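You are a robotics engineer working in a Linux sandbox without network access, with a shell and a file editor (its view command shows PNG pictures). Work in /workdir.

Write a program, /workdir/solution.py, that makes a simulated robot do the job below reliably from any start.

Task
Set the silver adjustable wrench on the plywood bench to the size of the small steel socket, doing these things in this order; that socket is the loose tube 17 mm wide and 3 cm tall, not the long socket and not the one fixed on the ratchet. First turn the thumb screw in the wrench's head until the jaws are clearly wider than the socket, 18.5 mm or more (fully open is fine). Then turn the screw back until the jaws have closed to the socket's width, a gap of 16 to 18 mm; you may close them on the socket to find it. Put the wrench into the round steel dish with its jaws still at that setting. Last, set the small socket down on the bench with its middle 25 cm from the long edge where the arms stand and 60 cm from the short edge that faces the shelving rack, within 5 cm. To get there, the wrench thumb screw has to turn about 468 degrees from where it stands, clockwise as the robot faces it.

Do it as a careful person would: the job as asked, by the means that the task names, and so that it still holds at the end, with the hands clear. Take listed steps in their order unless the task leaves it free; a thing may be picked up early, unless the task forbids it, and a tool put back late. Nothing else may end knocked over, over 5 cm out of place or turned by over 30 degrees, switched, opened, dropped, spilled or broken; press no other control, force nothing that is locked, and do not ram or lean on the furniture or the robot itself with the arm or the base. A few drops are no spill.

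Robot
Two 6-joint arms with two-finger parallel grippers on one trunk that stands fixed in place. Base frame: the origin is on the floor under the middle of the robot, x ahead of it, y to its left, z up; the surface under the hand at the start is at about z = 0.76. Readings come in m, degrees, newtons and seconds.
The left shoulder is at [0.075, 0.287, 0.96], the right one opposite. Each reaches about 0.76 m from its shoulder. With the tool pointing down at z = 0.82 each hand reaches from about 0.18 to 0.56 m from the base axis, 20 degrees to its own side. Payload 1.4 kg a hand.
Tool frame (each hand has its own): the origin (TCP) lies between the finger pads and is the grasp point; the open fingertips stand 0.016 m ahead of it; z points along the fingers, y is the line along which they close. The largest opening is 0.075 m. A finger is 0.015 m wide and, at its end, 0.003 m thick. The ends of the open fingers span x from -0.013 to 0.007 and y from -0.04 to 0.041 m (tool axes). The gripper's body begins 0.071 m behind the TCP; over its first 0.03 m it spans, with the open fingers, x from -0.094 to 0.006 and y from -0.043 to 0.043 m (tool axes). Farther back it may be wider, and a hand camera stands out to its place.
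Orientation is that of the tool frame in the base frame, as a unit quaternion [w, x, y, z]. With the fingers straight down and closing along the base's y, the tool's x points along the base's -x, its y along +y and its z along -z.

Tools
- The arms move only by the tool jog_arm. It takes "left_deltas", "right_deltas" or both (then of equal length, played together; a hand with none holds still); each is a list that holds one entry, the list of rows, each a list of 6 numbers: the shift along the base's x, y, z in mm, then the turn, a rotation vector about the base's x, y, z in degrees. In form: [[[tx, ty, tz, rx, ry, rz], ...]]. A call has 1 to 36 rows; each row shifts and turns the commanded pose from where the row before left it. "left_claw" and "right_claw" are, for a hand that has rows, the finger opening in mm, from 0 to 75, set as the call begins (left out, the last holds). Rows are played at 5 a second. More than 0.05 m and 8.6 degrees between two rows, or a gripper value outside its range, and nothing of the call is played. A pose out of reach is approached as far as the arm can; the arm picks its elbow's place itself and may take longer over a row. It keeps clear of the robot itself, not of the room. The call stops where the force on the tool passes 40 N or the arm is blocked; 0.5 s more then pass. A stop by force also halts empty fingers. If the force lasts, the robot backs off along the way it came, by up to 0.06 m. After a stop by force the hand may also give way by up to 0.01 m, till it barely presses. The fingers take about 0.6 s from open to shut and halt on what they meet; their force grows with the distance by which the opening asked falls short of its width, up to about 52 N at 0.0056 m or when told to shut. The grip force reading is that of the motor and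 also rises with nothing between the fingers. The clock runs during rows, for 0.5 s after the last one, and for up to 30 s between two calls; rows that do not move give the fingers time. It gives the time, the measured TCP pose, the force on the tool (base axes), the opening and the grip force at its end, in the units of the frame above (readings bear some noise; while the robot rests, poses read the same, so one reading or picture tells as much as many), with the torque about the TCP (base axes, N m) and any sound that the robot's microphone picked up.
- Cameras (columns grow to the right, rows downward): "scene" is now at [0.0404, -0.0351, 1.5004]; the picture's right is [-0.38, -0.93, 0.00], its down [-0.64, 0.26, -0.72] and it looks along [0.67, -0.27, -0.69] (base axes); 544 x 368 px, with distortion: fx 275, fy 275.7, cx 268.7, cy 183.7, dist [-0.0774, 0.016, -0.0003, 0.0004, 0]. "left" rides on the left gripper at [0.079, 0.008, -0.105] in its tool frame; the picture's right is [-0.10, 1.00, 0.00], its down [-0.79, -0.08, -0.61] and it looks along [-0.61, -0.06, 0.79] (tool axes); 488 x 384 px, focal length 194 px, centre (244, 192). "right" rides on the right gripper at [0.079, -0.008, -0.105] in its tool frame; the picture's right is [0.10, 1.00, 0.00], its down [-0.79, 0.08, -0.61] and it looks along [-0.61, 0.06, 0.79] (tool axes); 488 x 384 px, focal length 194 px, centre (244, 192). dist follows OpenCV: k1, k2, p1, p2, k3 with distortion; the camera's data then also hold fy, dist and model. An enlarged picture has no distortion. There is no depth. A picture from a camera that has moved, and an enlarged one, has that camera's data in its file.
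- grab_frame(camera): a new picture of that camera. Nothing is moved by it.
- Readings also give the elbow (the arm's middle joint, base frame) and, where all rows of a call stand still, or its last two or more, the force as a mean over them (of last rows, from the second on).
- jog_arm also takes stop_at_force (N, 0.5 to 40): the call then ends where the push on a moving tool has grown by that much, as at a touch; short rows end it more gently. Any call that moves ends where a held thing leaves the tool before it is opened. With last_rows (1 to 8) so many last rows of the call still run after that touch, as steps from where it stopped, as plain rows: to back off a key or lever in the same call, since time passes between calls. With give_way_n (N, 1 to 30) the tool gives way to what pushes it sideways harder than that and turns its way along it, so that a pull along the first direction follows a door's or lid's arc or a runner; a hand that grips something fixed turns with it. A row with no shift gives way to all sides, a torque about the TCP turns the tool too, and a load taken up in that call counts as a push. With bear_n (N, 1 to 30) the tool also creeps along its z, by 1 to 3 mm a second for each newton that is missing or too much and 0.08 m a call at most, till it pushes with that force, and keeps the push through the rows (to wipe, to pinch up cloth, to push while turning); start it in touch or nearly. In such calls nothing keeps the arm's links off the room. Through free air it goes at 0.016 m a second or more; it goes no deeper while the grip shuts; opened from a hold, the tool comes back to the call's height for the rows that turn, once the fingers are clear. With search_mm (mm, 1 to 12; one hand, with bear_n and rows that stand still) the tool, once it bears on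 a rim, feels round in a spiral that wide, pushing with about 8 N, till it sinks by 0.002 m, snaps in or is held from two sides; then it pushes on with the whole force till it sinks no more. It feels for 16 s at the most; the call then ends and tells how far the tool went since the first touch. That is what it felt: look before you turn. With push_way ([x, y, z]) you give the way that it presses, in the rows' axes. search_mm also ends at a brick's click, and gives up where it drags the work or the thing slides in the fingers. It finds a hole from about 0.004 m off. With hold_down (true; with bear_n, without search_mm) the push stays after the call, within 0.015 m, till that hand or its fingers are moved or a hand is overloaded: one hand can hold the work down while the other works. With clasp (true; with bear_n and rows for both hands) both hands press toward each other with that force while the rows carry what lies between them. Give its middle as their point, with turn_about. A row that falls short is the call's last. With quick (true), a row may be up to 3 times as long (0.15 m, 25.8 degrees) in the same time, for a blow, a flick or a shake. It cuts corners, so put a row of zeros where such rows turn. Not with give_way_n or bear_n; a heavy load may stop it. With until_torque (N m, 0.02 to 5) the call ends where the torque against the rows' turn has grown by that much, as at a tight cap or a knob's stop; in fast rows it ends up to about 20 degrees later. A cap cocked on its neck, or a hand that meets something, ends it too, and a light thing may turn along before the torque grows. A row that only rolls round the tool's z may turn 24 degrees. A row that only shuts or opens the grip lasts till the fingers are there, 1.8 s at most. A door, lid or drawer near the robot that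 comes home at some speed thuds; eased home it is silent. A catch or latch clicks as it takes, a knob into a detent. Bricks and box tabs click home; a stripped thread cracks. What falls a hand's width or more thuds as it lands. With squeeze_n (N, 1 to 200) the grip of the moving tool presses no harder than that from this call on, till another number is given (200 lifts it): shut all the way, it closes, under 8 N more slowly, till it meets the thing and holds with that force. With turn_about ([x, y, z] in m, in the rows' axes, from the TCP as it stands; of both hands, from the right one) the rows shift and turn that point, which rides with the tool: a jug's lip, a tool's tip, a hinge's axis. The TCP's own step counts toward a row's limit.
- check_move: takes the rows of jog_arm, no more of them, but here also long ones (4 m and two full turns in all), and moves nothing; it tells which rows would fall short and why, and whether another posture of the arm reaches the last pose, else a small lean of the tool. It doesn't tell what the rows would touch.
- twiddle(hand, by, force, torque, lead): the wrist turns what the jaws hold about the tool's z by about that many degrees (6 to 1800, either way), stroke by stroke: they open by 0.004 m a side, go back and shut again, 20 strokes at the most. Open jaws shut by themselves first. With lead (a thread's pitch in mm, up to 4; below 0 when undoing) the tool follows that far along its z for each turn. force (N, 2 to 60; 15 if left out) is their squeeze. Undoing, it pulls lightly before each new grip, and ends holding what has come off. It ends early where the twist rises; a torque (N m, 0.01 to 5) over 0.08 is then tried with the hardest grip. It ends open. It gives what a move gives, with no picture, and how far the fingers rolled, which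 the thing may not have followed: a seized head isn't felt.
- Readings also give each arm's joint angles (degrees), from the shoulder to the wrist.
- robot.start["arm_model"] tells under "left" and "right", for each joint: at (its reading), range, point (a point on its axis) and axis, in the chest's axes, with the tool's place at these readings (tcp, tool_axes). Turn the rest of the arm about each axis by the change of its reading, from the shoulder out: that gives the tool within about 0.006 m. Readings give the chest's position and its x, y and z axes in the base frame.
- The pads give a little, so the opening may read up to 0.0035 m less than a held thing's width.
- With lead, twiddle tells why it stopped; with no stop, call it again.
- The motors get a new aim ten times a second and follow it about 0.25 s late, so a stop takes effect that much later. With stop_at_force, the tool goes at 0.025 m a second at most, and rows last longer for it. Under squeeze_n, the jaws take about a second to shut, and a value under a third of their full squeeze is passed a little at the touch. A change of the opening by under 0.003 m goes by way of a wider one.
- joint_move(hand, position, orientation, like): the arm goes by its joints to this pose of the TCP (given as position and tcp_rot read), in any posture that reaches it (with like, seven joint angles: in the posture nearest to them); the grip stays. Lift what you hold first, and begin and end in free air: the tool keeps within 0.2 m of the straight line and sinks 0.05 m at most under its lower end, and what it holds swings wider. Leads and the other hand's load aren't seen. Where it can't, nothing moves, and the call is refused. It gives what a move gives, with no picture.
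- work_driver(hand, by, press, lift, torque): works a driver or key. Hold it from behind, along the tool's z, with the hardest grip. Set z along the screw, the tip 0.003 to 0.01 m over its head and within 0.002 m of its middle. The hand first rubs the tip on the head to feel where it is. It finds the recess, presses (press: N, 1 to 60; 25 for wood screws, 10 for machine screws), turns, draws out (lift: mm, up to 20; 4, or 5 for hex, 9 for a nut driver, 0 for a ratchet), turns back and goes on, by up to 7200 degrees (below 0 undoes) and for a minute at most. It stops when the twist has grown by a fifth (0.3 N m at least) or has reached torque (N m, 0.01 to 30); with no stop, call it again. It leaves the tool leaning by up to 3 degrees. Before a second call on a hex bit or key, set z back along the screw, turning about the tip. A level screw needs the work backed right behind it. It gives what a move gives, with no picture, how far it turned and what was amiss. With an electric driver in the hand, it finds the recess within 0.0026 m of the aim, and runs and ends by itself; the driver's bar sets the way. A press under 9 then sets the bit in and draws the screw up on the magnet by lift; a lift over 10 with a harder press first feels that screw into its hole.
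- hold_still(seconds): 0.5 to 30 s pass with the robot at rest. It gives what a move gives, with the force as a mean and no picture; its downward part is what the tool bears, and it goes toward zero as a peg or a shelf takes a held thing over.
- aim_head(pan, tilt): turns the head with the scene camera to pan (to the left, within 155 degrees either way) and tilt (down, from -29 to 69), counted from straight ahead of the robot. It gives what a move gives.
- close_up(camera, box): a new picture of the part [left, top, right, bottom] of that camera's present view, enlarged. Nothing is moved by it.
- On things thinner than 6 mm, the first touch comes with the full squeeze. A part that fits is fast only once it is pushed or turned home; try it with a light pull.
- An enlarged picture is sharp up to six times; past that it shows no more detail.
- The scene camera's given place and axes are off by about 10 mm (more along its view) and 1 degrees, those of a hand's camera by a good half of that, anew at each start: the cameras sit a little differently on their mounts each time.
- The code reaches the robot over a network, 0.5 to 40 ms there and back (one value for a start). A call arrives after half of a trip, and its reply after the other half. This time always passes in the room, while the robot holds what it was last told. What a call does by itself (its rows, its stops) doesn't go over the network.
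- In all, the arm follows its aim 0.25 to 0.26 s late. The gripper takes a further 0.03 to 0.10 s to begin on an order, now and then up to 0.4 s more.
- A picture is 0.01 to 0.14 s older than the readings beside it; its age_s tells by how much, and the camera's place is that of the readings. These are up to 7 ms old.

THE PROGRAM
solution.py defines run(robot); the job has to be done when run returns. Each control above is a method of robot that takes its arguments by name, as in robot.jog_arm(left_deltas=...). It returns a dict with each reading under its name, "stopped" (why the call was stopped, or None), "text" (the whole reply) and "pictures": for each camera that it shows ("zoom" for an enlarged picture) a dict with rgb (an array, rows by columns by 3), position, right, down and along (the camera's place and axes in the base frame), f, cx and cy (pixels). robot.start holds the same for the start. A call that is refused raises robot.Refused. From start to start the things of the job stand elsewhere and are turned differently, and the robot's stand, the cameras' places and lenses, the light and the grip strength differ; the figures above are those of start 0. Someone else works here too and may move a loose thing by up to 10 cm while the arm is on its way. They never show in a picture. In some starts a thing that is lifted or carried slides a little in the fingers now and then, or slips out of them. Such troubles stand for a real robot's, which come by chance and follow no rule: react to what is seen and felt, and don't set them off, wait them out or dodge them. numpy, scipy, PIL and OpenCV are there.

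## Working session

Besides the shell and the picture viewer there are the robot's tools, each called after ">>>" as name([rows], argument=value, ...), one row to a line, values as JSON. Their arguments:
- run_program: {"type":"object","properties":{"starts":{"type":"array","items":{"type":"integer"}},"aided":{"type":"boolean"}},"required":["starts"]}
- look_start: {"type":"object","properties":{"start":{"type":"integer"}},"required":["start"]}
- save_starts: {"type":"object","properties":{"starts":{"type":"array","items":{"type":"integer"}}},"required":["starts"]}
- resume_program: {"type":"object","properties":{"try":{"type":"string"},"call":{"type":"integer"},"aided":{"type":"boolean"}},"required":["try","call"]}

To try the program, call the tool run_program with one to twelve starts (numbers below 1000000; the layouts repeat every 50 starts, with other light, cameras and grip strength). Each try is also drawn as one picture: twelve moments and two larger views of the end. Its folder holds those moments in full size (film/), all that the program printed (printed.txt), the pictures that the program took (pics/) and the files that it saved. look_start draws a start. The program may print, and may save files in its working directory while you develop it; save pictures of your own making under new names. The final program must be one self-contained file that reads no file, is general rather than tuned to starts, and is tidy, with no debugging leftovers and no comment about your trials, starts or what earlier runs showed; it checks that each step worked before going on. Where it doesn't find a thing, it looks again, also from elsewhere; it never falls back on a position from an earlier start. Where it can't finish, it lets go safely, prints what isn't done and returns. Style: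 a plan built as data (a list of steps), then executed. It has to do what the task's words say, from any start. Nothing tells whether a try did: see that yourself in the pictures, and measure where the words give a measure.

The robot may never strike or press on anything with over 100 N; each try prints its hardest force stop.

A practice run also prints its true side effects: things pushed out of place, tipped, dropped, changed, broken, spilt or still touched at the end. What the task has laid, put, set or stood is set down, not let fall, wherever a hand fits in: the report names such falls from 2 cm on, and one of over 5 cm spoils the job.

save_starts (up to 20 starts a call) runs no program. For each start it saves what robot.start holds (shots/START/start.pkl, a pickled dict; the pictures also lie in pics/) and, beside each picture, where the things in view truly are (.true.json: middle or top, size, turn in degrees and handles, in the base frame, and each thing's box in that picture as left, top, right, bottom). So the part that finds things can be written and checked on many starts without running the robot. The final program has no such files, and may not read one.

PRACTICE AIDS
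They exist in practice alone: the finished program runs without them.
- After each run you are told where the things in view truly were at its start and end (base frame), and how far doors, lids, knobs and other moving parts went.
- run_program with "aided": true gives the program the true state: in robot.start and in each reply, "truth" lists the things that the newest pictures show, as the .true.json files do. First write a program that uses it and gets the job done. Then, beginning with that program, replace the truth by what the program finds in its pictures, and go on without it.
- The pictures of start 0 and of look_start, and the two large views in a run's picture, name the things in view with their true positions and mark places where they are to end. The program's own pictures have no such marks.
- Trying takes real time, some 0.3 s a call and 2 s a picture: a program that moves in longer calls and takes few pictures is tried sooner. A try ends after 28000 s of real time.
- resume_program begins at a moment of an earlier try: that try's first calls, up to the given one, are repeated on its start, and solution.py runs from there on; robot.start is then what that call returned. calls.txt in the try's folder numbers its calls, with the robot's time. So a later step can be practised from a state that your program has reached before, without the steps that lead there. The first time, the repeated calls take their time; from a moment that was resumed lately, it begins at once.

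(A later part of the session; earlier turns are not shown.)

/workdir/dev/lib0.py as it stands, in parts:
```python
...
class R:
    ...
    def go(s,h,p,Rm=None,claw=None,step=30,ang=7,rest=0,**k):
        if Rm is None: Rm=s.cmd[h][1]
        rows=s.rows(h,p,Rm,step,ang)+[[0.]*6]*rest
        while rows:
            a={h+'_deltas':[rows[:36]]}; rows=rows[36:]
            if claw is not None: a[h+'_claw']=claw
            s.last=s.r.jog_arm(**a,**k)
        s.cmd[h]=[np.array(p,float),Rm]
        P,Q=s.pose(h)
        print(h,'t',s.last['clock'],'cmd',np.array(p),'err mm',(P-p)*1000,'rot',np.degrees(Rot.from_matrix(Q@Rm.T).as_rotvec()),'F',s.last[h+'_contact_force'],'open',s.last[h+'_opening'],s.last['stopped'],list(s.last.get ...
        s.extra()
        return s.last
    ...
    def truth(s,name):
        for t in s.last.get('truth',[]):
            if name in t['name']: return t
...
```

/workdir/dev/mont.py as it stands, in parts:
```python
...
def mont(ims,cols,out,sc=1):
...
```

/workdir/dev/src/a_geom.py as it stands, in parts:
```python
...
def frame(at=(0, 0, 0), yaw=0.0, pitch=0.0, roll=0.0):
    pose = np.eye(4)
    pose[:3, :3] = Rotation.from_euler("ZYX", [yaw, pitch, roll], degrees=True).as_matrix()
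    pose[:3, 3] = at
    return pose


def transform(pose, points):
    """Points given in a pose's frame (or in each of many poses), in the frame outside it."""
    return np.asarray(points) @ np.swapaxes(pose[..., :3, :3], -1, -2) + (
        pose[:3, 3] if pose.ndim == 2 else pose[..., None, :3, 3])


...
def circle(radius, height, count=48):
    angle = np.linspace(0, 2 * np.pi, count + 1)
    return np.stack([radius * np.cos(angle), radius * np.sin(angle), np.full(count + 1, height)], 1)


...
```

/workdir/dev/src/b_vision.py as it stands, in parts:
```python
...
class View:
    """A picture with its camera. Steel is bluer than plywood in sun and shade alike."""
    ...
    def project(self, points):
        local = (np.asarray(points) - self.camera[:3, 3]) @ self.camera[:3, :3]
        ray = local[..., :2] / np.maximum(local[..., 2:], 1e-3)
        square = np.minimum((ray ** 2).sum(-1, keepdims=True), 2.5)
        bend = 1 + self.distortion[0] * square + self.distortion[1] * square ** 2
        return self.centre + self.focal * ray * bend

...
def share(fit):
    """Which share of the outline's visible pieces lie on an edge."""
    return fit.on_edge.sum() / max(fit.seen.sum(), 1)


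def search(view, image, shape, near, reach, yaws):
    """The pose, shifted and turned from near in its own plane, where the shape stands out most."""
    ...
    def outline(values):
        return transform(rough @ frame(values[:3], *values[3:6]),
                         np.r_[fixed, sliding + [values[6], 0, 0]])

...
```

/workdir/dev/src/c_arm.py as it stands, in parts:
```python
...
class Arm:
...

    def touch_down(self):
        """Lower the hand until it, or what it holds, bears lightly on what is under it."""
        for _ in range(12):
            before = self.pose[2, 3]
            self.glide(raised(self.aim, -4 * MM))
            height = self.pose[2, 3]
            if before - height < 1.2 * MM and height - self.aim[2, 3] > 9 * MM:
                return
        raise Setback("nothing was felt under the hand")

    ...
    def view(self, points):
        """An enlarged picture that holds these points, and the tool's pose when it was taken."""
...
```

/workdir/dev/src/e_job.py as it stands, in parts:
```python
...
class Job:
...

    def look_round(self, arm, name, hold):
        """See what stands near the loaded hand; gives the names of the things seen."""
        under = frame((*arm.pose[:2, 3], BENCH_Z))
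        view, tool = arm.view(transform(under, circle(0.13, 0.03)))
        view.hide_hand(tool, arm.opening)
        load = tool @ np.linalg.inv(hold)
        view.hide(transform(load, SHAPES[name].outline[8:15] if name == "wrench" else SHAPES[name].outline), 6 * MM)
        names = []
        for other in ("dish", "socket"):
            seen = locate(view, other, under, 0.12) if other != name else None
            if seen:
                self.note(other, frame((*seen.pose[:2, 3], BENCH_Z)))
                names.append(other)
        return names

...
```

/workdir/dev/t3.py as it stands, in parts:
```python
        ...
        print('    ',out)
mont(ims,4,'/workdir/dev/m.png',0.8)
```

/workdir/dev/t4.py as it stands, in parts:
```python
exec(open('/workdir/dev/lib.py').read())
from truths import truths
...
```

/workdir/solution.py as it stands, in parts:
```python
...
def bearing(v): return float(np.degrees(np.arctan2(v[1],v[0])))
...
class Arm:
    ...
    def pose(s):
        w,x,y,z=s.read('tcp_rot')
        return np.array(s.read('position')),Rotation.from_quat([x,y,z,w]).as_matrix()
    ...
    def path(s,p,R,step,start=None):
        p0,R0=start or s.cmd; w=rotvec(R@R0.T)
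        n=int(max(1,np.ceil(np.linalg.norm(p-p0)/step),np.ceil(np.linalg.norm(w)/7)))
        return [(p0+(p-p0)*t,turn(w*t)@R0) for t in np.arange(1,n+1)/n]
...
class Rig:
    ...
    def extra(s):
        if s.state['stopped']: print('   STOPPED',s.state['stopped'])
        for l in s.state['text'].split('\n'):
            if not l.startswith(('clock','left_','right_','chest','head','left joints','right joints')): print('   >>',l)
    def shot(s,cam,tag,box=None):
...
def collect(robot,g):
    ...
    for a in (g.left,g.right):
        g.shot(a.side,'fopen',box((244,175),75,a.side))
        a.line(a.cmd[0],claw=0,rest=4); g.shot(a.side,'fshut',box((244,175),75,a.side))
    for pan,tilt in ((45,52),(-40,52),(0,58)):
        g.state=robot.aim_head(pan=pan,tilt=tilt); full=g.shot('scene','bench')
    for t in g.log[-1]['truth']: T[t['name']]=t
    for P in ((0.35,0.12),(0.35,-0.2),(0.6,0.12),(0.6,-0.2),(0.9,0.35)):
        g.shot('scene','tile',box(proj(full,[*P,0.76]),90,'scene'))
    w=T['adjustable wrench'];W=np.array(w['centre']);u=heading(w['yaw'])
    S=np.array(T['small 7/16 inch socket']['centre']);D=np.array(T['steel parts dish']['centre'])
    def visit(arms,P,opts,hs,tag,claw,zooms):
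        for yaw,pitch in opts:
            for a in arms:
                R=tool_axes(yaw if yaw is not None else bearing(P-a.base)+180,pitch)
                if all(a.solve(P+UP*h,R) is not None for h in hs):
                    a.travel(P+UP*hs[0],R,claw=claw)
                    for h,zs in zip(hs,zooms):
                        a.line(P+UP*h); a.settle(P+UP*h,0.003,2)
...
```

```bash
cd /workdir && cat > dev/dbg.py <<'E'


# ================= development logging (not part of the final program)
import pickle, traceback
np.set_printoptions(precision=1, suppress=True, linewidth=200)
class _D: truth = {}; shots = []; clock = 0; raw = []; keep = False
class _Robot:
    def __init__(s, r):
        s._r = r; s.start = dict(r.start); s.Refused = r.Refused; s.n = 0
        s._take(r.start)
    def _take(s, o):
        for t in o.get('truth') or []: _D.truth[t['name']] = t
        _D.clock = o.get('clock', _D.clock)
    def __getattr__(s, k):
        f = getattr(s._r, k)
        def g(**a):
            o = f(**a); s._take(o); s.n += 1; _D.n = s.n
            if k == 'jog_arm':
                ex = [l for l in o['text'].split('\n') if l and not l.startswith(('clock', 'left_', 'right_', 'chest', 'head', 'left joints', 'right joints'))]
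                if o['stopped'] or ex: _p('>>', o['stopped'], ex)
            return o
        return g
def _p(*a): print(f'{_D.clock:6.1f} #{getattr(_D, "n", 0)}', *a)
def _true(name):
    t = _D.truth.get({'wrench': 'adjustable wrench', 'dish': 'steel parts dish', 'socket': 'small 7/16 inch socket'}[name])
    if t is None: return None
    if name == 'wrench': return frame([*t['centre'][:2], BENCH_Z], t['yaw']) @ frame((0.039, 0.001, 0), 115)
    return frame([*t['centre'][:2], BENCH_Z])
def _tgap():
    t = _D.truth.get('wrench thumb screw')
    return float('nan') if t is None else t['now'] * 3.4 / 360
_vi = View.__init__
def _vinit(s, picture, correction=np.eye(4)):
    _vi(s, picture, correction); s.rgb = picture['rgb']; s.pic = picture
View.__init__ = _vinit
_fo = fit_outline
def fit_outline(view, image, outline, *a):
    f = _fo(view, image, outline, *a); _D.last = (f, outline(f.values).mean(1)); return f
def _shot(view, label):
    im = np.ascontiguousarray(view.rgb[..., ::-1]).copy()
    if _D.last:
        f, P = _D.last
        for u, g, s in zip(view.project(P), f.on_edge, f.seen):
            if abs(u).max() < 3000: cv2.circle(im, tuple(int(k) for k in np.round(u * 8)), 6, (0, 200, 0) if g else (0, 0, 255) if s else (255, 0, 0), -1, cv2.LINE_AA, 3)
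    cv2.putText(im, f'{_D.clock:.0f} {label}', (5, 20), 0, 0.6, (0, 0, 255), 2)
    _D.shots.append((label, cv2.imencode('.jpg', im, [1, 88])[1]))
_lo = locate
def locate(view, name, near, reach, *a, **k):
    _D.last = None
    r = _lo(view, name, near, reach, *a, **k); t = _true(name); f = _D.last and _D.last[0]
    who = sys._getframe(1).f_code.co_name
    q = f'{f.seen.mean():.2f} {share(f):.2f}' if f else '-'
    if r is None:
        if who != 'look_round': _p(who, name, 'NOT FOUND', q)
    else:
        d = '' if t is None else f'err {(r.pose[:3,3]-t[:3,3])*1000}' + (f' yaw {(bearing(r.pose[:3,0])-bearing(t[:3,0])+180)%360-180:.1f}' if name == 'wrench' else '')
        _p(who, name, q, r.pose[:3, 3] * 1000, d, (f'gap {r.gap*1000:.2f} true {_tgap():.2f}' if r.gap else ''))
    if r is not None or who != 'look_round': _shot(view, f'{who} {name} {q}' + ('' if r else ' NO'))
    if r is None and who in ('look', 'inspect') or _D.keep: _D.raw.append((who, name, view.pic, view.camera, view.clear.astype(np.uint8), near, reach, _tgap()))
    return r
import sys
_sf = Arm.sight_fingers
def _sfw(s, *a):
    r = _sf(s, *a); _p('fingers', s.side, r, s.mount_error * 1000); return r
Arm.sight_fingers = _sfw
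_fl = first_leg
def first_leg(name, *a):
    l = _fl(name, *a); A = l.start @ l.hold; B = l.end @ l.hold
    _p('leg', name, l.arm.side, A[:3, 3] * 1000, f'p{np.degrees(np.arcsin(-A[2,0])):.0f} y{bearing(-A[:3,0]):.0f} ->', B[:3, 3] * 1000, f'p{np.degrees(np.arcsin(-B[2,0])):.0f} y{bearing(-B[:3,0]):.0f}', 'last' if l.last else 'VIA'); return l
_gl = Arm.glide
def _glw(s, *t, **k):
    _gl(s, *t, **k); who = sys._getframe(1).f_code.co_name
    if getattr(_D, 'crest', None) is not None:
        I = np.linalg.inv(_D.crest); _D.trace.append(f"{who[:2]}{transform(I, s.aim[:3,3])*1000}>{transform(I, s.pose[:3,3])*1000}")
    elif who == 'touch_down': _D.td.append(f'{(s.aim[2,3]-BENCH_Z)*1000:.1f}>{(s.pose[2,3]-BENCH_Z)*1000:.1f}')
Arm.glide = _glw
_td = Arm.touch_down
def _tdw(s):
    _D.td = [f'{(s.aim[2,3]-BENCH_Z)*1000:.1f}>{(s.pose[2,3]-BENCH_Z)*1000:.1f}']
    try: _td(s)
    finally: _p('touch', ' '.join(_D.td), s.reading[s.side + '_contact_force'])
Arm.touch_down = _tdw
_se = Arm.set_fingers
def _sew(s, o):
    _se(s, o); _p('fingers to', o, s.opening, 'at', s.pose[:3, 3] * 1000, 'aim', (s.aim[:3, 3] - s.pose[:3, 3]) * 1000)
Arm.set_fingers = _sew
_st = Job.stroke
def _stw(s, arm, crest, *a):
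    _D.crest = crest; _D.trace = []
    try: return _st(s, arm, crest, *a)
    finally: _D.crest = None; _p('  stroke', a[0], ' '.join(_D.trace), 'mount', arm.mount_error * 1000)
Job.stroke = _stw
_run = run
def run(robot):
    try: _run(_Robot(robot))
    except Exception: traceback.print_exc(file=sys.stdout)
    finally:
        _p('end', {k: {a: b for a, b in v.items() if a in ('centre', 'tilt', 'now', 'foot_top_z')} for k, v in _D.truth.items() if 'wrench' in k or 'dish' in k or 'small' in k})
        pickle.dump((_D.shots, _D.raw), open('shots.pkl', 'wb'))
E
cat > dev/build.sh <<'E'
#!/bin/bash
cd /workdir
cat dev/src/[a-y]_*.py > solution.py
[ "$1" = final ] || cat dev/dbg.py >> solution.py
python3 -m py_compile solution.py && wc -l solution.py
E
cat > dev/sh.py <<'E'
import sys,glob,pickle,cv2,re
sys.path.insert(0,'/workdir/dev');from mont import mont
ims=[]
for f in sorted(glob.glob(f'/workdir/runs/{sys.argv[1]}/**/shots.pkl',recursive=True)):
    S=[cv2.imdecode(j,1) for l,j in pickle.load(open(f,'rb'))[0] if re.search(sys.argv[2],l)]
    S=eval('S['+(sys.argv[3] if len(sys.argv)>3 else ':')+']')
    for im in S: cv2.putText(im,f.split('start')[1].split('/')[0],(5,45),0,0.6,(255,0,0),2)
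    ims+=[cv2.resize(im,(488,int(im.shape[0]*488/im.shape[1]))) for im in S]
print(len(ims));n=len(ims);cols=3 if n<=6 else 4 if n<=12 else 5 if n<=20 else 6
mont(ims[:30],cols,'/workdir/dev/m.png',min(1,1700/cols/488))
E
chmod +x dev/build.sh; dev/build.sh
```

```text
1065 solution.py
```

>>> run_program(starts=[8], aided=true)

```text
start 8: the program ran to its end; ended at 289 s after 263 calls; force stops 0; side effects: none; picture: runs/012_start8/film.png
truly, at the start (base frame, m): wrench thumb screw middle [0.416, -0.057, 0.765], turned to 1657.1 degrees (shut 0.0, open 2276.0); adjustable wrench middle [0.393, -0.025, 0.765], turned -56.0 degrees; steel parts dish middle [0.394, -0.254, 0.781], turned 118.0 degrees; small 7/16 inch socket middle [0.479, -0.037, 0.774], turned -39.0 degrees; plywood bench top top [0.45, 0.01, 0.76], turned -90.0 degrees; wrench sliding jaw middle [0.434, -0.066, 0.766], slid to 0.0157 (shut 0.0, open 0.022)
truly, at the end (base frame, m): wrench thumb screw middle [0.38, -0.258, 0.785], turned to 1815.8 degrees (shut 0.0, open 2276.0); adjustable wrench middle [0.418, -0.259, 0.794], turned 176.0 degrees; steel parts dish middle [0.394, -0.254, 0.781], turned 118.0 degrees; small 7/16 inch socket middle [0.465, 0.167, 0.774], turned -40.0 degrees; plywood bench top top [0.45, 0.01, 0.76], turned -90.0 degrees; wrench sliding jaw middle [0.363, -0.269, 0.781], slid to 0.0171 (shut 0.0, open 0.022)
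truly, parts that move: wrench thumb screw turns from 0 (shut) to 2276 (open) degrees: 1657.1 at the start, 1657 to 2155.3 on the way, 1815.8 at the end; wrench sliding jaw slides from 0 (shut) to 22 (open) mm: 15.7 at the start, 15.6 to 20.4 on the way, 17.1 at the end; hose connector release collar slides from 0 (shut) to 4 (open) mm: -0 at the start, -0 to -0 on the way, -0 at the end; pipe repair clamp sprung half turns from 0 (shut) to 60 (open) degrees: 16.4 at the start, 16.4 to 16.4 on the way, 16.4 at the end; ratchet square drive turns from 0 (shut) to 360 (open) degrees: -0 at the start, -0 to -0 on the way, -0 at the end
 mount [-1.4 -4.4  3.1]
 207.6 #206 inspect wrench 0.60 0.99 [340.9 -74.4 759.2] err [-0.9 10.4 -0.8] yaw 2.8 gap 17.13 true 17.15
 214.3 #209 scan dish 1.00 1.00 [ 391.2 -240.8  761.3] err [-2.8 13.2  1.3] 
 214.3 #209 scan wrench 1.00 0.97 [341.5 -70.6 760.4] err [-0.3 14.2  0.4] yaw 0.9 gap 17.22 true 17.15
 214.3 #209 scan socket 1.00 1.00 [477.9 -23.8 759.9] err [-1.1 13.2 -0.1] 
 214.3 #209 leg wrench right [331.1 -41.3 776. ] p0 y105 -> [ 401.2 -240.8  805.8] p16 y0 last
 223.6 #212 look wrench 1.00 0.93 [341.4 -66.8 764.1] err [-0.3 18.   4.1] yaw 3.4 gap 16.06 true 17.15
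 225.5 #215 look wrench 1.00 0.90 [339.3 -66.8 759.3] err [-2.4 18.  -0.7] yaw 3.4 gap 16.45 true 17.15
 232.8 #223 fingers to 0.0 0.0149 at [323.3 -39.9 777. ] aim [ -4.3  -0.8 -20.2]
 232.8 #223 leg wrench right [331.1 -37.5 776. ] p0 y105 -> [ 401.1 -237.   805.8] p16 y0 last
 240.9 #226 look_round dish 0.90 0.98 [ 401.3 -252.7  759.8] err [ 7.3  1.3 -0.2] 
 246.7 #233 touch 54.9>57.4 50.9>53.9 46.9>50.0 42.9>48.1 38.9>46.5 34.9>46.1 [-1.9, 0.7, 6.2]
 248.4 #234 fingers to 0.04 0.0407 at [ 412.  -254.9  801.2] aim [-3.1  2.2 -6.3]
 254.8 #238 scan dish 1.00 0.97 [ 391.3 -236.8  761.4] err [-2.7 17.2  1.4] 
 254.8 #238 scan socket 1.00 1.00 [477.6 -20.2 759.9] err [-1.4 16.8 -0.1] 
 254.8 #238 leg socket left [475.3 -20.2 783.1] p20 y-0 -> [464.9 188.5 783.1] p20 y-0 last
 261.7 #240 look socket 1.00 0.98 [490.5 -45.  754.2] err [11.5 -8.  -5.8] 
 263.8 #243 look socket 1.00 1.00 [489.4 -45.2 755.3] err [10.4 -8.2 -4.7] 
 268.1 #247 fingers to 0.0 0.0133 at [488.8 -45.5 780.4] aim [ -6.2   0.3 -14.7]
 268.1 #247 leg socket left [488.2 -45.  783.1] p20 y-0 -> [477.8 163.7 783.1] p20 y-0 last
 279.1 #258 touch 31.4>36.9 27.4>32.1 23.4>29.7 19.4>25.4 15.4>21.3 11.4>18.7 7.4>18.2 [-0.2, 0.9, 5.0]
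 281.2 #259 fingers to 0.04 0.0404 at [478.8 158.1 779.7] aim [ -2.    5.6 -12.3]
 289.0 #263 scan dish 1.00 0.97 [ 404.2 -261.7  761.4] err [10.2 -7.7  1.4] 
 289.0 #263 scan socket 0.65 1.00 [479.5 160.1 760. ] err [14.5 -6.9  0. ] 
Done.
 289.0 #263 end {'wrench thumb screw': {'centre': [0.38, -0.258, 0.785], 'now': 1815.8}, 'adjustable wrench': {'centre': [0.418, -0.259, 0.794], 'tilt': 13, 'foot_top_z': [0.771, 0.818]}, 'steel parts dish': {'centre': [0.394, -0.254, 0.781], 'tilt': 0, 'foot_top_z': [0.76, 0.802]}, 'small 7/16 inch socket': {'centre': [0.465, 0.167, 0.774], 'tilt': 0, 'foot_top_z': [0.76, 0.788]}, 'wrench sliding jaw': {'centre': [0.363, -0.269, 0.781], 'now': 0.0171}}
```

```bash
cd /workdir; ls; ls dev dev/src; wc -l dev/src/*.py dev/dbg.py; cat dev/build.sh; cat dev/src/a_geom.py dev/src/b_vision.py
```

```text
__pycache__
dev
pics
runs
shots
solution.py
start0
dev:
base0.py
build.sh
data.py
dbg.py
fb.py
fb2.py
fing.pkl
fobs.pkl
kin.py
l.py
lib.py
lib0.py
m.png
m2.png
mont.py
s1.py
s2.py
sh.py
src
t1.py
t2.py
t3.py
t4.py
tab.py
truths.py
v0.py
vis1.py
vis2.py
vis3.py
w1.py
w2.py
wmodel.pkl
wposes.pkl

dev/src:
a_geom.py
b_vision.py
c_arm.py
d_plan.py
e_job.py
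  134 dev/src/a_geom.py
  187 dev/src/b_vision.py
  161 dev/src/c_arm.py
  141 dev/src/d_plan.py
  343 dev/src/e_job.py
   99 dev/dbg.py
 1065 total
#!/bin/bash
cd /workdir
cat dev/src/[a-y]_*.py > solution.py
[ "$1" = final ] || cat dev/dbg.py >> solution.py
python3 -m py_compile solution.py && wc -l solution.py
"""Set the adjustable wrench to the small socket's size, stow it in the dish, place the socket.

The wrench lies flat on the bench while a shut fingertip rolls its thumb screw, stroke by
stroke; the hand camera measures the gap between the jaws after each stroke.
Lengths are in m and angles in degrees; poses are 4 x 4 matrices in the base frame.
"""
from collections import namedtuple

import cv2
import numpy as np
from scipy.spatial.transform import Rotation

MM = 0.001
BENCH_Z = 0.76


class Setback(Exception):
    """Something did not go as meant; the step may be tried again after a new look."""


# ---------------------------------------------------------------- geometry

def frame(at=(0, 0, 0), yaw=0.0, pitch=0.0, roll=0.0):
    pose = np.eye(4)
    pose[:3, :3] = Rotation.from_euler("ZYX", [yaw, pitch, roll], degrees=True).as_matrix()
    pose[:3, 3] = at
    return pose


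def transform(pose, points):
    """Points given in a pose's frame (or in each of many poses), in the frame outside it."""
    return np.asarray(points) @ np.swapaxes(pose[..., :3, :3], -1, -2) + (
        pose[:3, 3] if pose.ndim == 2 else pose[..., None, :3, 3])


def raised(pose, height):
    return frame((0, 0, height)) @ pose


def bearing(vector):
    return np.degrees(np.arctan2(vector[1], vector[0]))


def level(pose):
    return frame(pose[:3, 3], bearing(pose[:3, 0]))


def apart(a, b):
    """Distance between two poses along the bench."""
    return np.linalg.norm(a[:2, 3] - b[:2, 3])


def turn_between(a, b):
    return Rotation.from_matrix(b[:3, :3] @ a[:3, :3].T).as_rotvec(degrees=True)


def pieces(corners, step):
    """A polyline cut into short directed pieces: N x 2 x 3."""
    cuts = [np.linspace(a, b, max(1, round(np.linalg.norm(b - a) / step)) + 1)
            for a, b in zip(corners[:-1], corners[1:])]
    return np.concatenate([np.stack([cut[:-1], cut[1:]], 1) for cut in cuts])


def circle(radius, height, count=48):
    angle = np.linspace(0, 2 * np.pi, count + 1)
    return np.stack([radius * np.cos(angle), radius * np.sin(angle), np.full(count + 1, height)], 1)


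# ---------------------------------------------------------------- shapes of the things

# Top face of the wrench. Its frame stands on the bench under the thumb screw, with x along
# the screw toward the sliding jaw and y toward the handle. The sliding jaw is drawn shut.
WRENCH_BODY = MM * np.array([
    (14.1, -13.3, 10.6), (14.7, -8.2, 10.8), (10.9, -5.3, 9.4), (9.0, -0.7, 8.8), (8.5, 4.4, 8.5),
    (10.1, 11.7, 8.0), (13.1, 18.5, 7.4), (30.1, 55.6, 7.3), (48.6, 95.0, 7.1), (49.2, 99.8, 7.4),
    (45.4, 105.3, 7.3), (39.2, 106.4, 7.1), (33.9, 102.9, 7.3), (14.0, 54.5, 7.9), (-0.7, 21.9, 8.4),
    (-4.3, 15.0, 8.9), (-7.4, 10.0, 9.0), (-13.6, 4.7, 9.0), (-22.8, -0.9, 8.9), (-25.6, -3.7, 9.6),
    (-29.0, -8.5, 10.9), (-29.9, -13.3, 10.6), (-29.1, -18.6, 10.1), (-26.5, -24.1, 9.5),
    (-21.4, -30.0, 8.6), (-18.9, -30.4, 8.1), (-18.5, -15.4, 10.5), (-16.7, -13.5, 11.3),
    (-4.0, -13.4, 11.0)])
WRENCH_JAW = MM * np.array([
    (-18.8, -14.8, 11.2), (-18.9, -31.0, 8.7), (-16.6, -30.9, 8.3), (-12.1, -26.3, 9.0),
    (-8.3, -20.0, 9.8), (-6.8, -14.7, 10.3)])
HANDLE = frame((-2.3 * MM, 1.0 * MM, 0), yaw=66)    # x runs along the handle toward its tail
WRENCH_TAIL = 0.113                                 # along the handle, from the screw
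SCREW_CREST = 0.010
USUAL_GAP = 0.017

SOCKET_RADIUS, SOCKET_HEIGHT = 0.0085, 0.028
DISH_RADIUS, DISH_HEIGHT, DISH_FLOOR = 0.074, 0.042, 0.012
BENCH_DEPTH, BENCH_LENGTH = 0.76, 1.52

# outline: counter-clockwise from above; jaw: the part that slides along x by the gap;
# grain: the size of detail that a search has to resolve; turns: whether its yaw shows.
Shape = namedtuple("Shape", "outline jaw grain turns")
SHAPES = {
    "dish": Shape(circle(DISH_RADIUS, DISH_HEIGHT), None, 3 * MM, False),
    "wrench": Shape(WRENCH_BODY, WRENCH_JAW, 1.5 * MM, True),
    "socket": Shape(circle(SOCKET_RADIUS, SOCKET_HEIGHT), None, 1 * MM, False),
}
# The bench's frame lies in the corner between the arms' long edge and the rack's short edge,
# which is on the left; x runs away from the arms, so the top covers negative y.
BENCH = Shape(np.array([(0, 0, 0), (0, -BENCH_LENGTH, 0), (BENCH_DEPTH, -BENCH_LENGTH, 0),
                        (BENCH_DEPTH, 0, 0), (0, 0, 0)], float), None, 20 * MM, True)

# One finger in the tool frame, y counted outward from its pad: front edge and rear edge.
FINGER_FRONT = MM * np.array([(6.3, 0, 16), (6.3, 1.8, 16), (7.3, 6.1, -11.9), (7.9, 17.5, -40),
                              (8, 24, -55)])
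FINGER_REAR = MM * np.array([(-60, 0, -58), (-37.6, 0, -25), (-9.6, 0, 16)])
PALM = MM * np.array([(8, -45, -60), (8, 45, -60), (-94, 45, -71), (-94, -45, -71), (8, -45, -60)])
CAMERA_EDGE = MM * np.array([(100, -32, -90), (100, 32, -90)])
FINGERTIP = frame((-1 * MM, 0, 16 * MM))


def finger(points, opening, side):
    return (points + [0, opening / 2, 0]) * [1, side, 1]


def finger_outline(opening):
    """The fingers' edges that the hand camera sees against the bench."""
    edges = [pieces(FINGER_FRONT[:2], 0.6 * MM), pieces(FINGER_FRONT[1:4], 2 * MM)]
    if opening > 0.03:
        edges.append(pieces(FINGER_REAR[1:], 3 * MM))
    return np.concatenate([finger(np.concatenate(edges), opening, side)[:, ::-side]
                           for side in (1, -1)])


def hand_points(opening):
    """Points on the parts of the hand that come nearest to things on the bench."""
    rim = pieces(np.r_[FINGER_REAR, FINGER_FRONT], 8 * MM)[:, 0]
    return np.concatenate([finger(rim, opening, 1), finger(rim, opening, -1),
                           pieces(PALM, 0.025)[:, 0], pieces(CAMERA_EDGE, 0.016)[:, 0]])


# ---------------------------------------------------------------- vision

Sighting = namedtuple("Sighting", "pose gap")
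Fit = namedtuple("Fit", "values on_edge seen")


def sample(image, pixels):
    pixels = np.clip(pixels, -9, 9999).astype(np.float32)
    return cv2.remap(image, pixels[..., 0], pixels[..., 1], cv2.INTER_LINEAR)


class View:
    """A picture with its camera. Steel is bluer than plywood in sun and shade alike."""

    def __init__(self, picture, correction=np.eye(4)):
        self.camera = np.eye(4)
        self.camera[:3] = np.array([picture[k] for k in ("right", "down", "along", "position")]).T
        self.camera = correction @ self.camera
        self.focal = np.array([picture["f"], picture.get("fy", picture["f"])])
        self.centre = np.array([picture["cx"], picture["cy"]]) - 0.5
        self.distortion = picture.get("dist", (0, 0))
        rgb = cv2.GaussianBlur(picture["rgb"].astype(np.float32), (0, 0), 1.0) + 12
        warm, blue = rgb[..., :2].mean(2), rgb[..., 2]
        self.steel = np.log(blue / warm)
        self.wood = np.clip((warm - blue) / 200, 0, 1)
        self.dark = -np.sqrt(warm) / 12
        self.clear = np.ones_like(warm)

    def project(self, points):
        local = (np.asarray(points) - self.camera[:3, 3]) @ self.camera[:3, :3]
        ray = local[..., :2] / np.maximum(local[..., 2:], 1e-3)
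        square = np.minimum((ray ** 2).sum(-1, keepdims=True), 2.5)
        bend = 1 + self.distortion[0] * square + self.distortion[1] * square ** 2
        return self.centre + self.focal * ray * bend

    def scale(self, point):
        """Pixels to the metre at that point."""
        return self.focal[0] / np.linalg.norm(point - self.camera[:3, 3])

    def box_around(self, points):
        """A box of the picture's own shape, inside the picture, that holds these points."""
        size, pixels = np.array(self.clear.shape[::-1]), self.project(points)
        low, high = np.clip(pixels.min(0), 0, size), np.clip(pixels.max(0), 0, size)
        span = size * np.clip(((high - low) / size).max(), 1 / 6, 1)
        corner = np.clip((low + high - span) / 2, 0, size - span)
        return [int(round(edge)) for edge in (*corner, *(corner + span))]

    def hull(self, points):
        return cv2.convexHull(np.clip(self.project(points), -5000, 5000).round().astype(np.int32))

    def hide(self, points, margin):
        """Leave out the part of the picture that these points span."""
        hull = self.hull(points)
        cv2.fillConvexPoly(self.clear, hull, 0)
        cv2.polylines(self.clear, [hull], True, 0, 1 + int(2 * margin * self.scale(points[0])))

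    def hide_hand(self, tool, opening):
        for side in (1, -1):
            for part in (np.r_[FINGER_REAR, FINGER_FRONT[:3]], np.r_[FINGER_REAR[:1], FINGER_FRONT[2:]]):
                self.hide(transform(tool, finger(part, opening, side)), 1 * MM)
        self.hide(transform(tool, PALM), 1 * MM)


def find_edges(view, image, middle, outward, reach):
    """For each point: how far out the image drops most, how clearly, and whether it shows."""
    steps, half = np.linspace(-reach, reach, 25), max(1.0, reach / 8)
    line = middle[:, None] + steps[:, None] * outward[:, None]
    inner, outer = line - half * outward[:, None], line + half * outward[:, None]
    seen = np.minimum(sample(view.clear, inner), sample(view.clear, outer)).min(1) > 0.99
    drop = np.maximum(sample(image, inner) - sample(image, outer), 0)
    best = (drop * (1 - 0.5 * (steps / reach) ** 2)).argmax(1)
    peak = drop[np.arange(len(middle)), best]
    weight = np.maximum(drop - 0.6 * peak[:, None], 0) * (abs(steps - steps[best, None]) <= 2 * half)
    bloom = 0.5
    offset = (weight * steps).sum(1) / (weight.sum(1) + 1e-9) - bloom
    return offset, np.minimum(peak / 0.12, 1) * seen, seen


def fit_outline(view, image, outline, guess, spread, reaches):
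    """Vary the values of outline(values) until it lies on edges of the image.

    The values are held near guess by their spread; reaches are the search widths in pixels.
    """
    guess, spread = np.array(guess, float), np.array(spread, float)
    change, unit = np.zeros(len(guess)), np.eye(len(guess))
    for reach in reaches:
        ends = view.project(outline(guess + change * spread))
        middle, along = ends.mean(1), ends[:, 1] - ends[:, 0]
        outward = along[:, ::-1] * [-1, 1] / (np.linalg.norm(along, axis=1, keepdims=True) + 1e-9)
        offset, clarity, seen = find_edges(view, image, middle, outward, reach)
        nudged = [view.project(outline(guess + (change + 0.01 * d) * spread)).mean(1) for d in unit]
        slope = 100 * ((np.array(nudged) - middle) * outward).sum(2)
        step = np.zeros(len(guess))
        for softness in reach / np.array([1, 2, 4, 4]):
            weight = (clarity / (1 + ((offset - step @ slope) / softness) ** 2) / (reach / 3)) ** 2
            step = np.linalg.solve((slope * weight) @ slope.T + unit, slope @ (weight * offset) - change)
        change += step
    return Fit(guess + change * spread, (abs(offset - step @ slope) < reach / 2) & (clarity > 0.4), seen)


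def share(fit):
    """Which share of the outline's visible pieces lie on an edge."""
    return fit.on_edge.sum() / max(fit.seen.sum(), 1)


def search(view, image, shape, near, reach, yaws):
    """The pose, shifted and turned from near in its own plane, where the shape stands out most."""
    faces = [shape.outline] + ([] if shape.jaw is None else [shape.jaw + [USUAL_GAP, 0, 0]])
    corners, grain = np.concatenate(faces), shape.grain
    low = corners[:, :2].min(0) - 5 * grain
    size = np.ceil((corners[:, :2].max(0) + 5 * grain - low) / grain).astype(int)
    stencil = np.zeros(size[::-1], np.uint8)
    cv2.fillPoly(stencil, [((face[:, :2] - low) / grain * 16).round().astype(np.int32)
                           for face in faces], 255, cv2.LINE_AA, 4)
    stencil = (stencil - stencil.mean()).astype(np.float32) / 255

    half = reach + np.linalg.norm(corners, axis=1).max() + 8 * grain
    xs, ys = np.meshgrid(*[np.arange(-half, half, grain)] * 2)
    pixels = view.project(transform(near, np.dstack([xs, ys, np.full_like(xs, corners[:, 2].mean())])))
    shown = sample(view.clear, pixels) > 0.99
    if not shown.any():
        return None
    plan = sample(image, pixels)
    plan = np.clip((plan - np.percentile(plan[shown], 35)) * shown, 0, 0.3).astype(np.float32)
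    best, pose = 0, None
    for yaw in yaws:
        turn = frame(yaw=yaw)[:2, :2]
        window = cv2.warpAffine(plan, np.c_[turn, (half + turn @ (low - reach)) / grain],
                                (size + int(2 * reach / grain)).tolist(),
                                flags=cv2.WARP_INVERSE_MAP | cv2.INTER_LINEAR)
        _, score, _, at = cv2.minMaxLoc(cv2.matchTemplate(window, stencil, cv2.TM_CCORR))
        if score > best:
            best, pose = score, near @ frame((*turn @ (np.array(at) * grain - reach), 0), yaw)
    return pose


def locate(view, name, near, reach, yaw_reach=180, height_doubt=6 * MM):
    """Where that thing is in the view, near the given pose; None if it isn't clearly there."""
    shape = SHAPES[name]
    yaws = np.arange(-yaw_reach, yaw_reach + 1, 3) if shape.turns else np.zeros(1)
    rough = search(view, view.steel, shape, near, reach, yaws)
    if rough is None:
        return None
    fixed = pieces(shape.outline, shape.grain)
    sliding = np.zeros((0, 2, 3)) if shape.jaw is None else pieces(shape.jaw, 0.7 * MM)

    def outline(values):
        return transform(rough @ frame(values[:3], *values[3:6]),
                         np.r_[fixed, sliding + [values[6], 0, 0]])

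    reaches = np.array([4, 4, 3, 3, 2, 2, 1.5, 1.5, 1, 1]) * min(shape.grain / 1.3, 2 * MM)
    fit = fit_outline(view, view.steel, outline, [0, 0, 0, 0, 0, 0, USUAL_GAP],
                      [0.01, 0.01, height_doubt, 6, 3, 3, 0.003],
                      np.maximum(reaches * view.scale(rough[:3, 3]), 2))
    if fit.seen.mean() < 0.45 or share(fit) < 0.8:
        return None
    jaw_shows = fit.on_edge[len(fixed):].sum() > 0.55 * len(sliding)
    pose = rough @ frame(fit.values[:3], *fit.values[3:6])
    return Sighting(pose if shape.turns else frame(pose[:3, 3], bearing(near[:3, 0])),
                    fit.values[6] if jaw_shows else None)


def locate_bench(view):
    """The bench's pose as that view has it, or None."""
    middle = frame((BENCH_DEPTH / 2, -BENCH_LENGTH / 2, 0))
    shape = BENCH._replace(outline=BENCH.outline - middle[:3, 3])
    rough = search(view, view.wood, shape, frame((0.6, 0, BENCH_Z)), 0.4, np.arange(-60, 61, 2))
    if rough is None:
        return None
    edges = pieces(shape.outline, 0.01)
    fit = fit_outline(view, view.wood, lambda v: transform(rough @ frame(v[:3], *v[3:]), edges),
                      np.zeros(6), [0.03, 0.03, 0.015, 2, 1, 1], [12, 12, 8, 8, 5, 5, 3, 3])
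    if fit.on_edge.mean() < 0.4:
        return None
    return rough @ frame(fit.values[:3], *fit.values[3:]) @ np.linalg.inv(middle)


def locate_fingers(view, tool, opening, spread, starts=((0, 0, 0),)):
    """How far the view shows the fingers off the tool pose, in the camera's axes; or None."""
    edges = transform(tool, finger_outline(opening))
    reaches = np.array([3, 2, 1.5, 1, 1]) * MM * view.scale(tool[:3, 3])
    fits = [fit_outline(view, view.dark, lambda v: edges + view.camera[:3, :3] @ v, start, spread, reaches)
            for start in starts]
    fit = max(fits, key=lambda fit: fit.on_edge.sum())
    return fit.values if fit.seen.mean() > 0.5 and share(fit) > 0.75 else None
```

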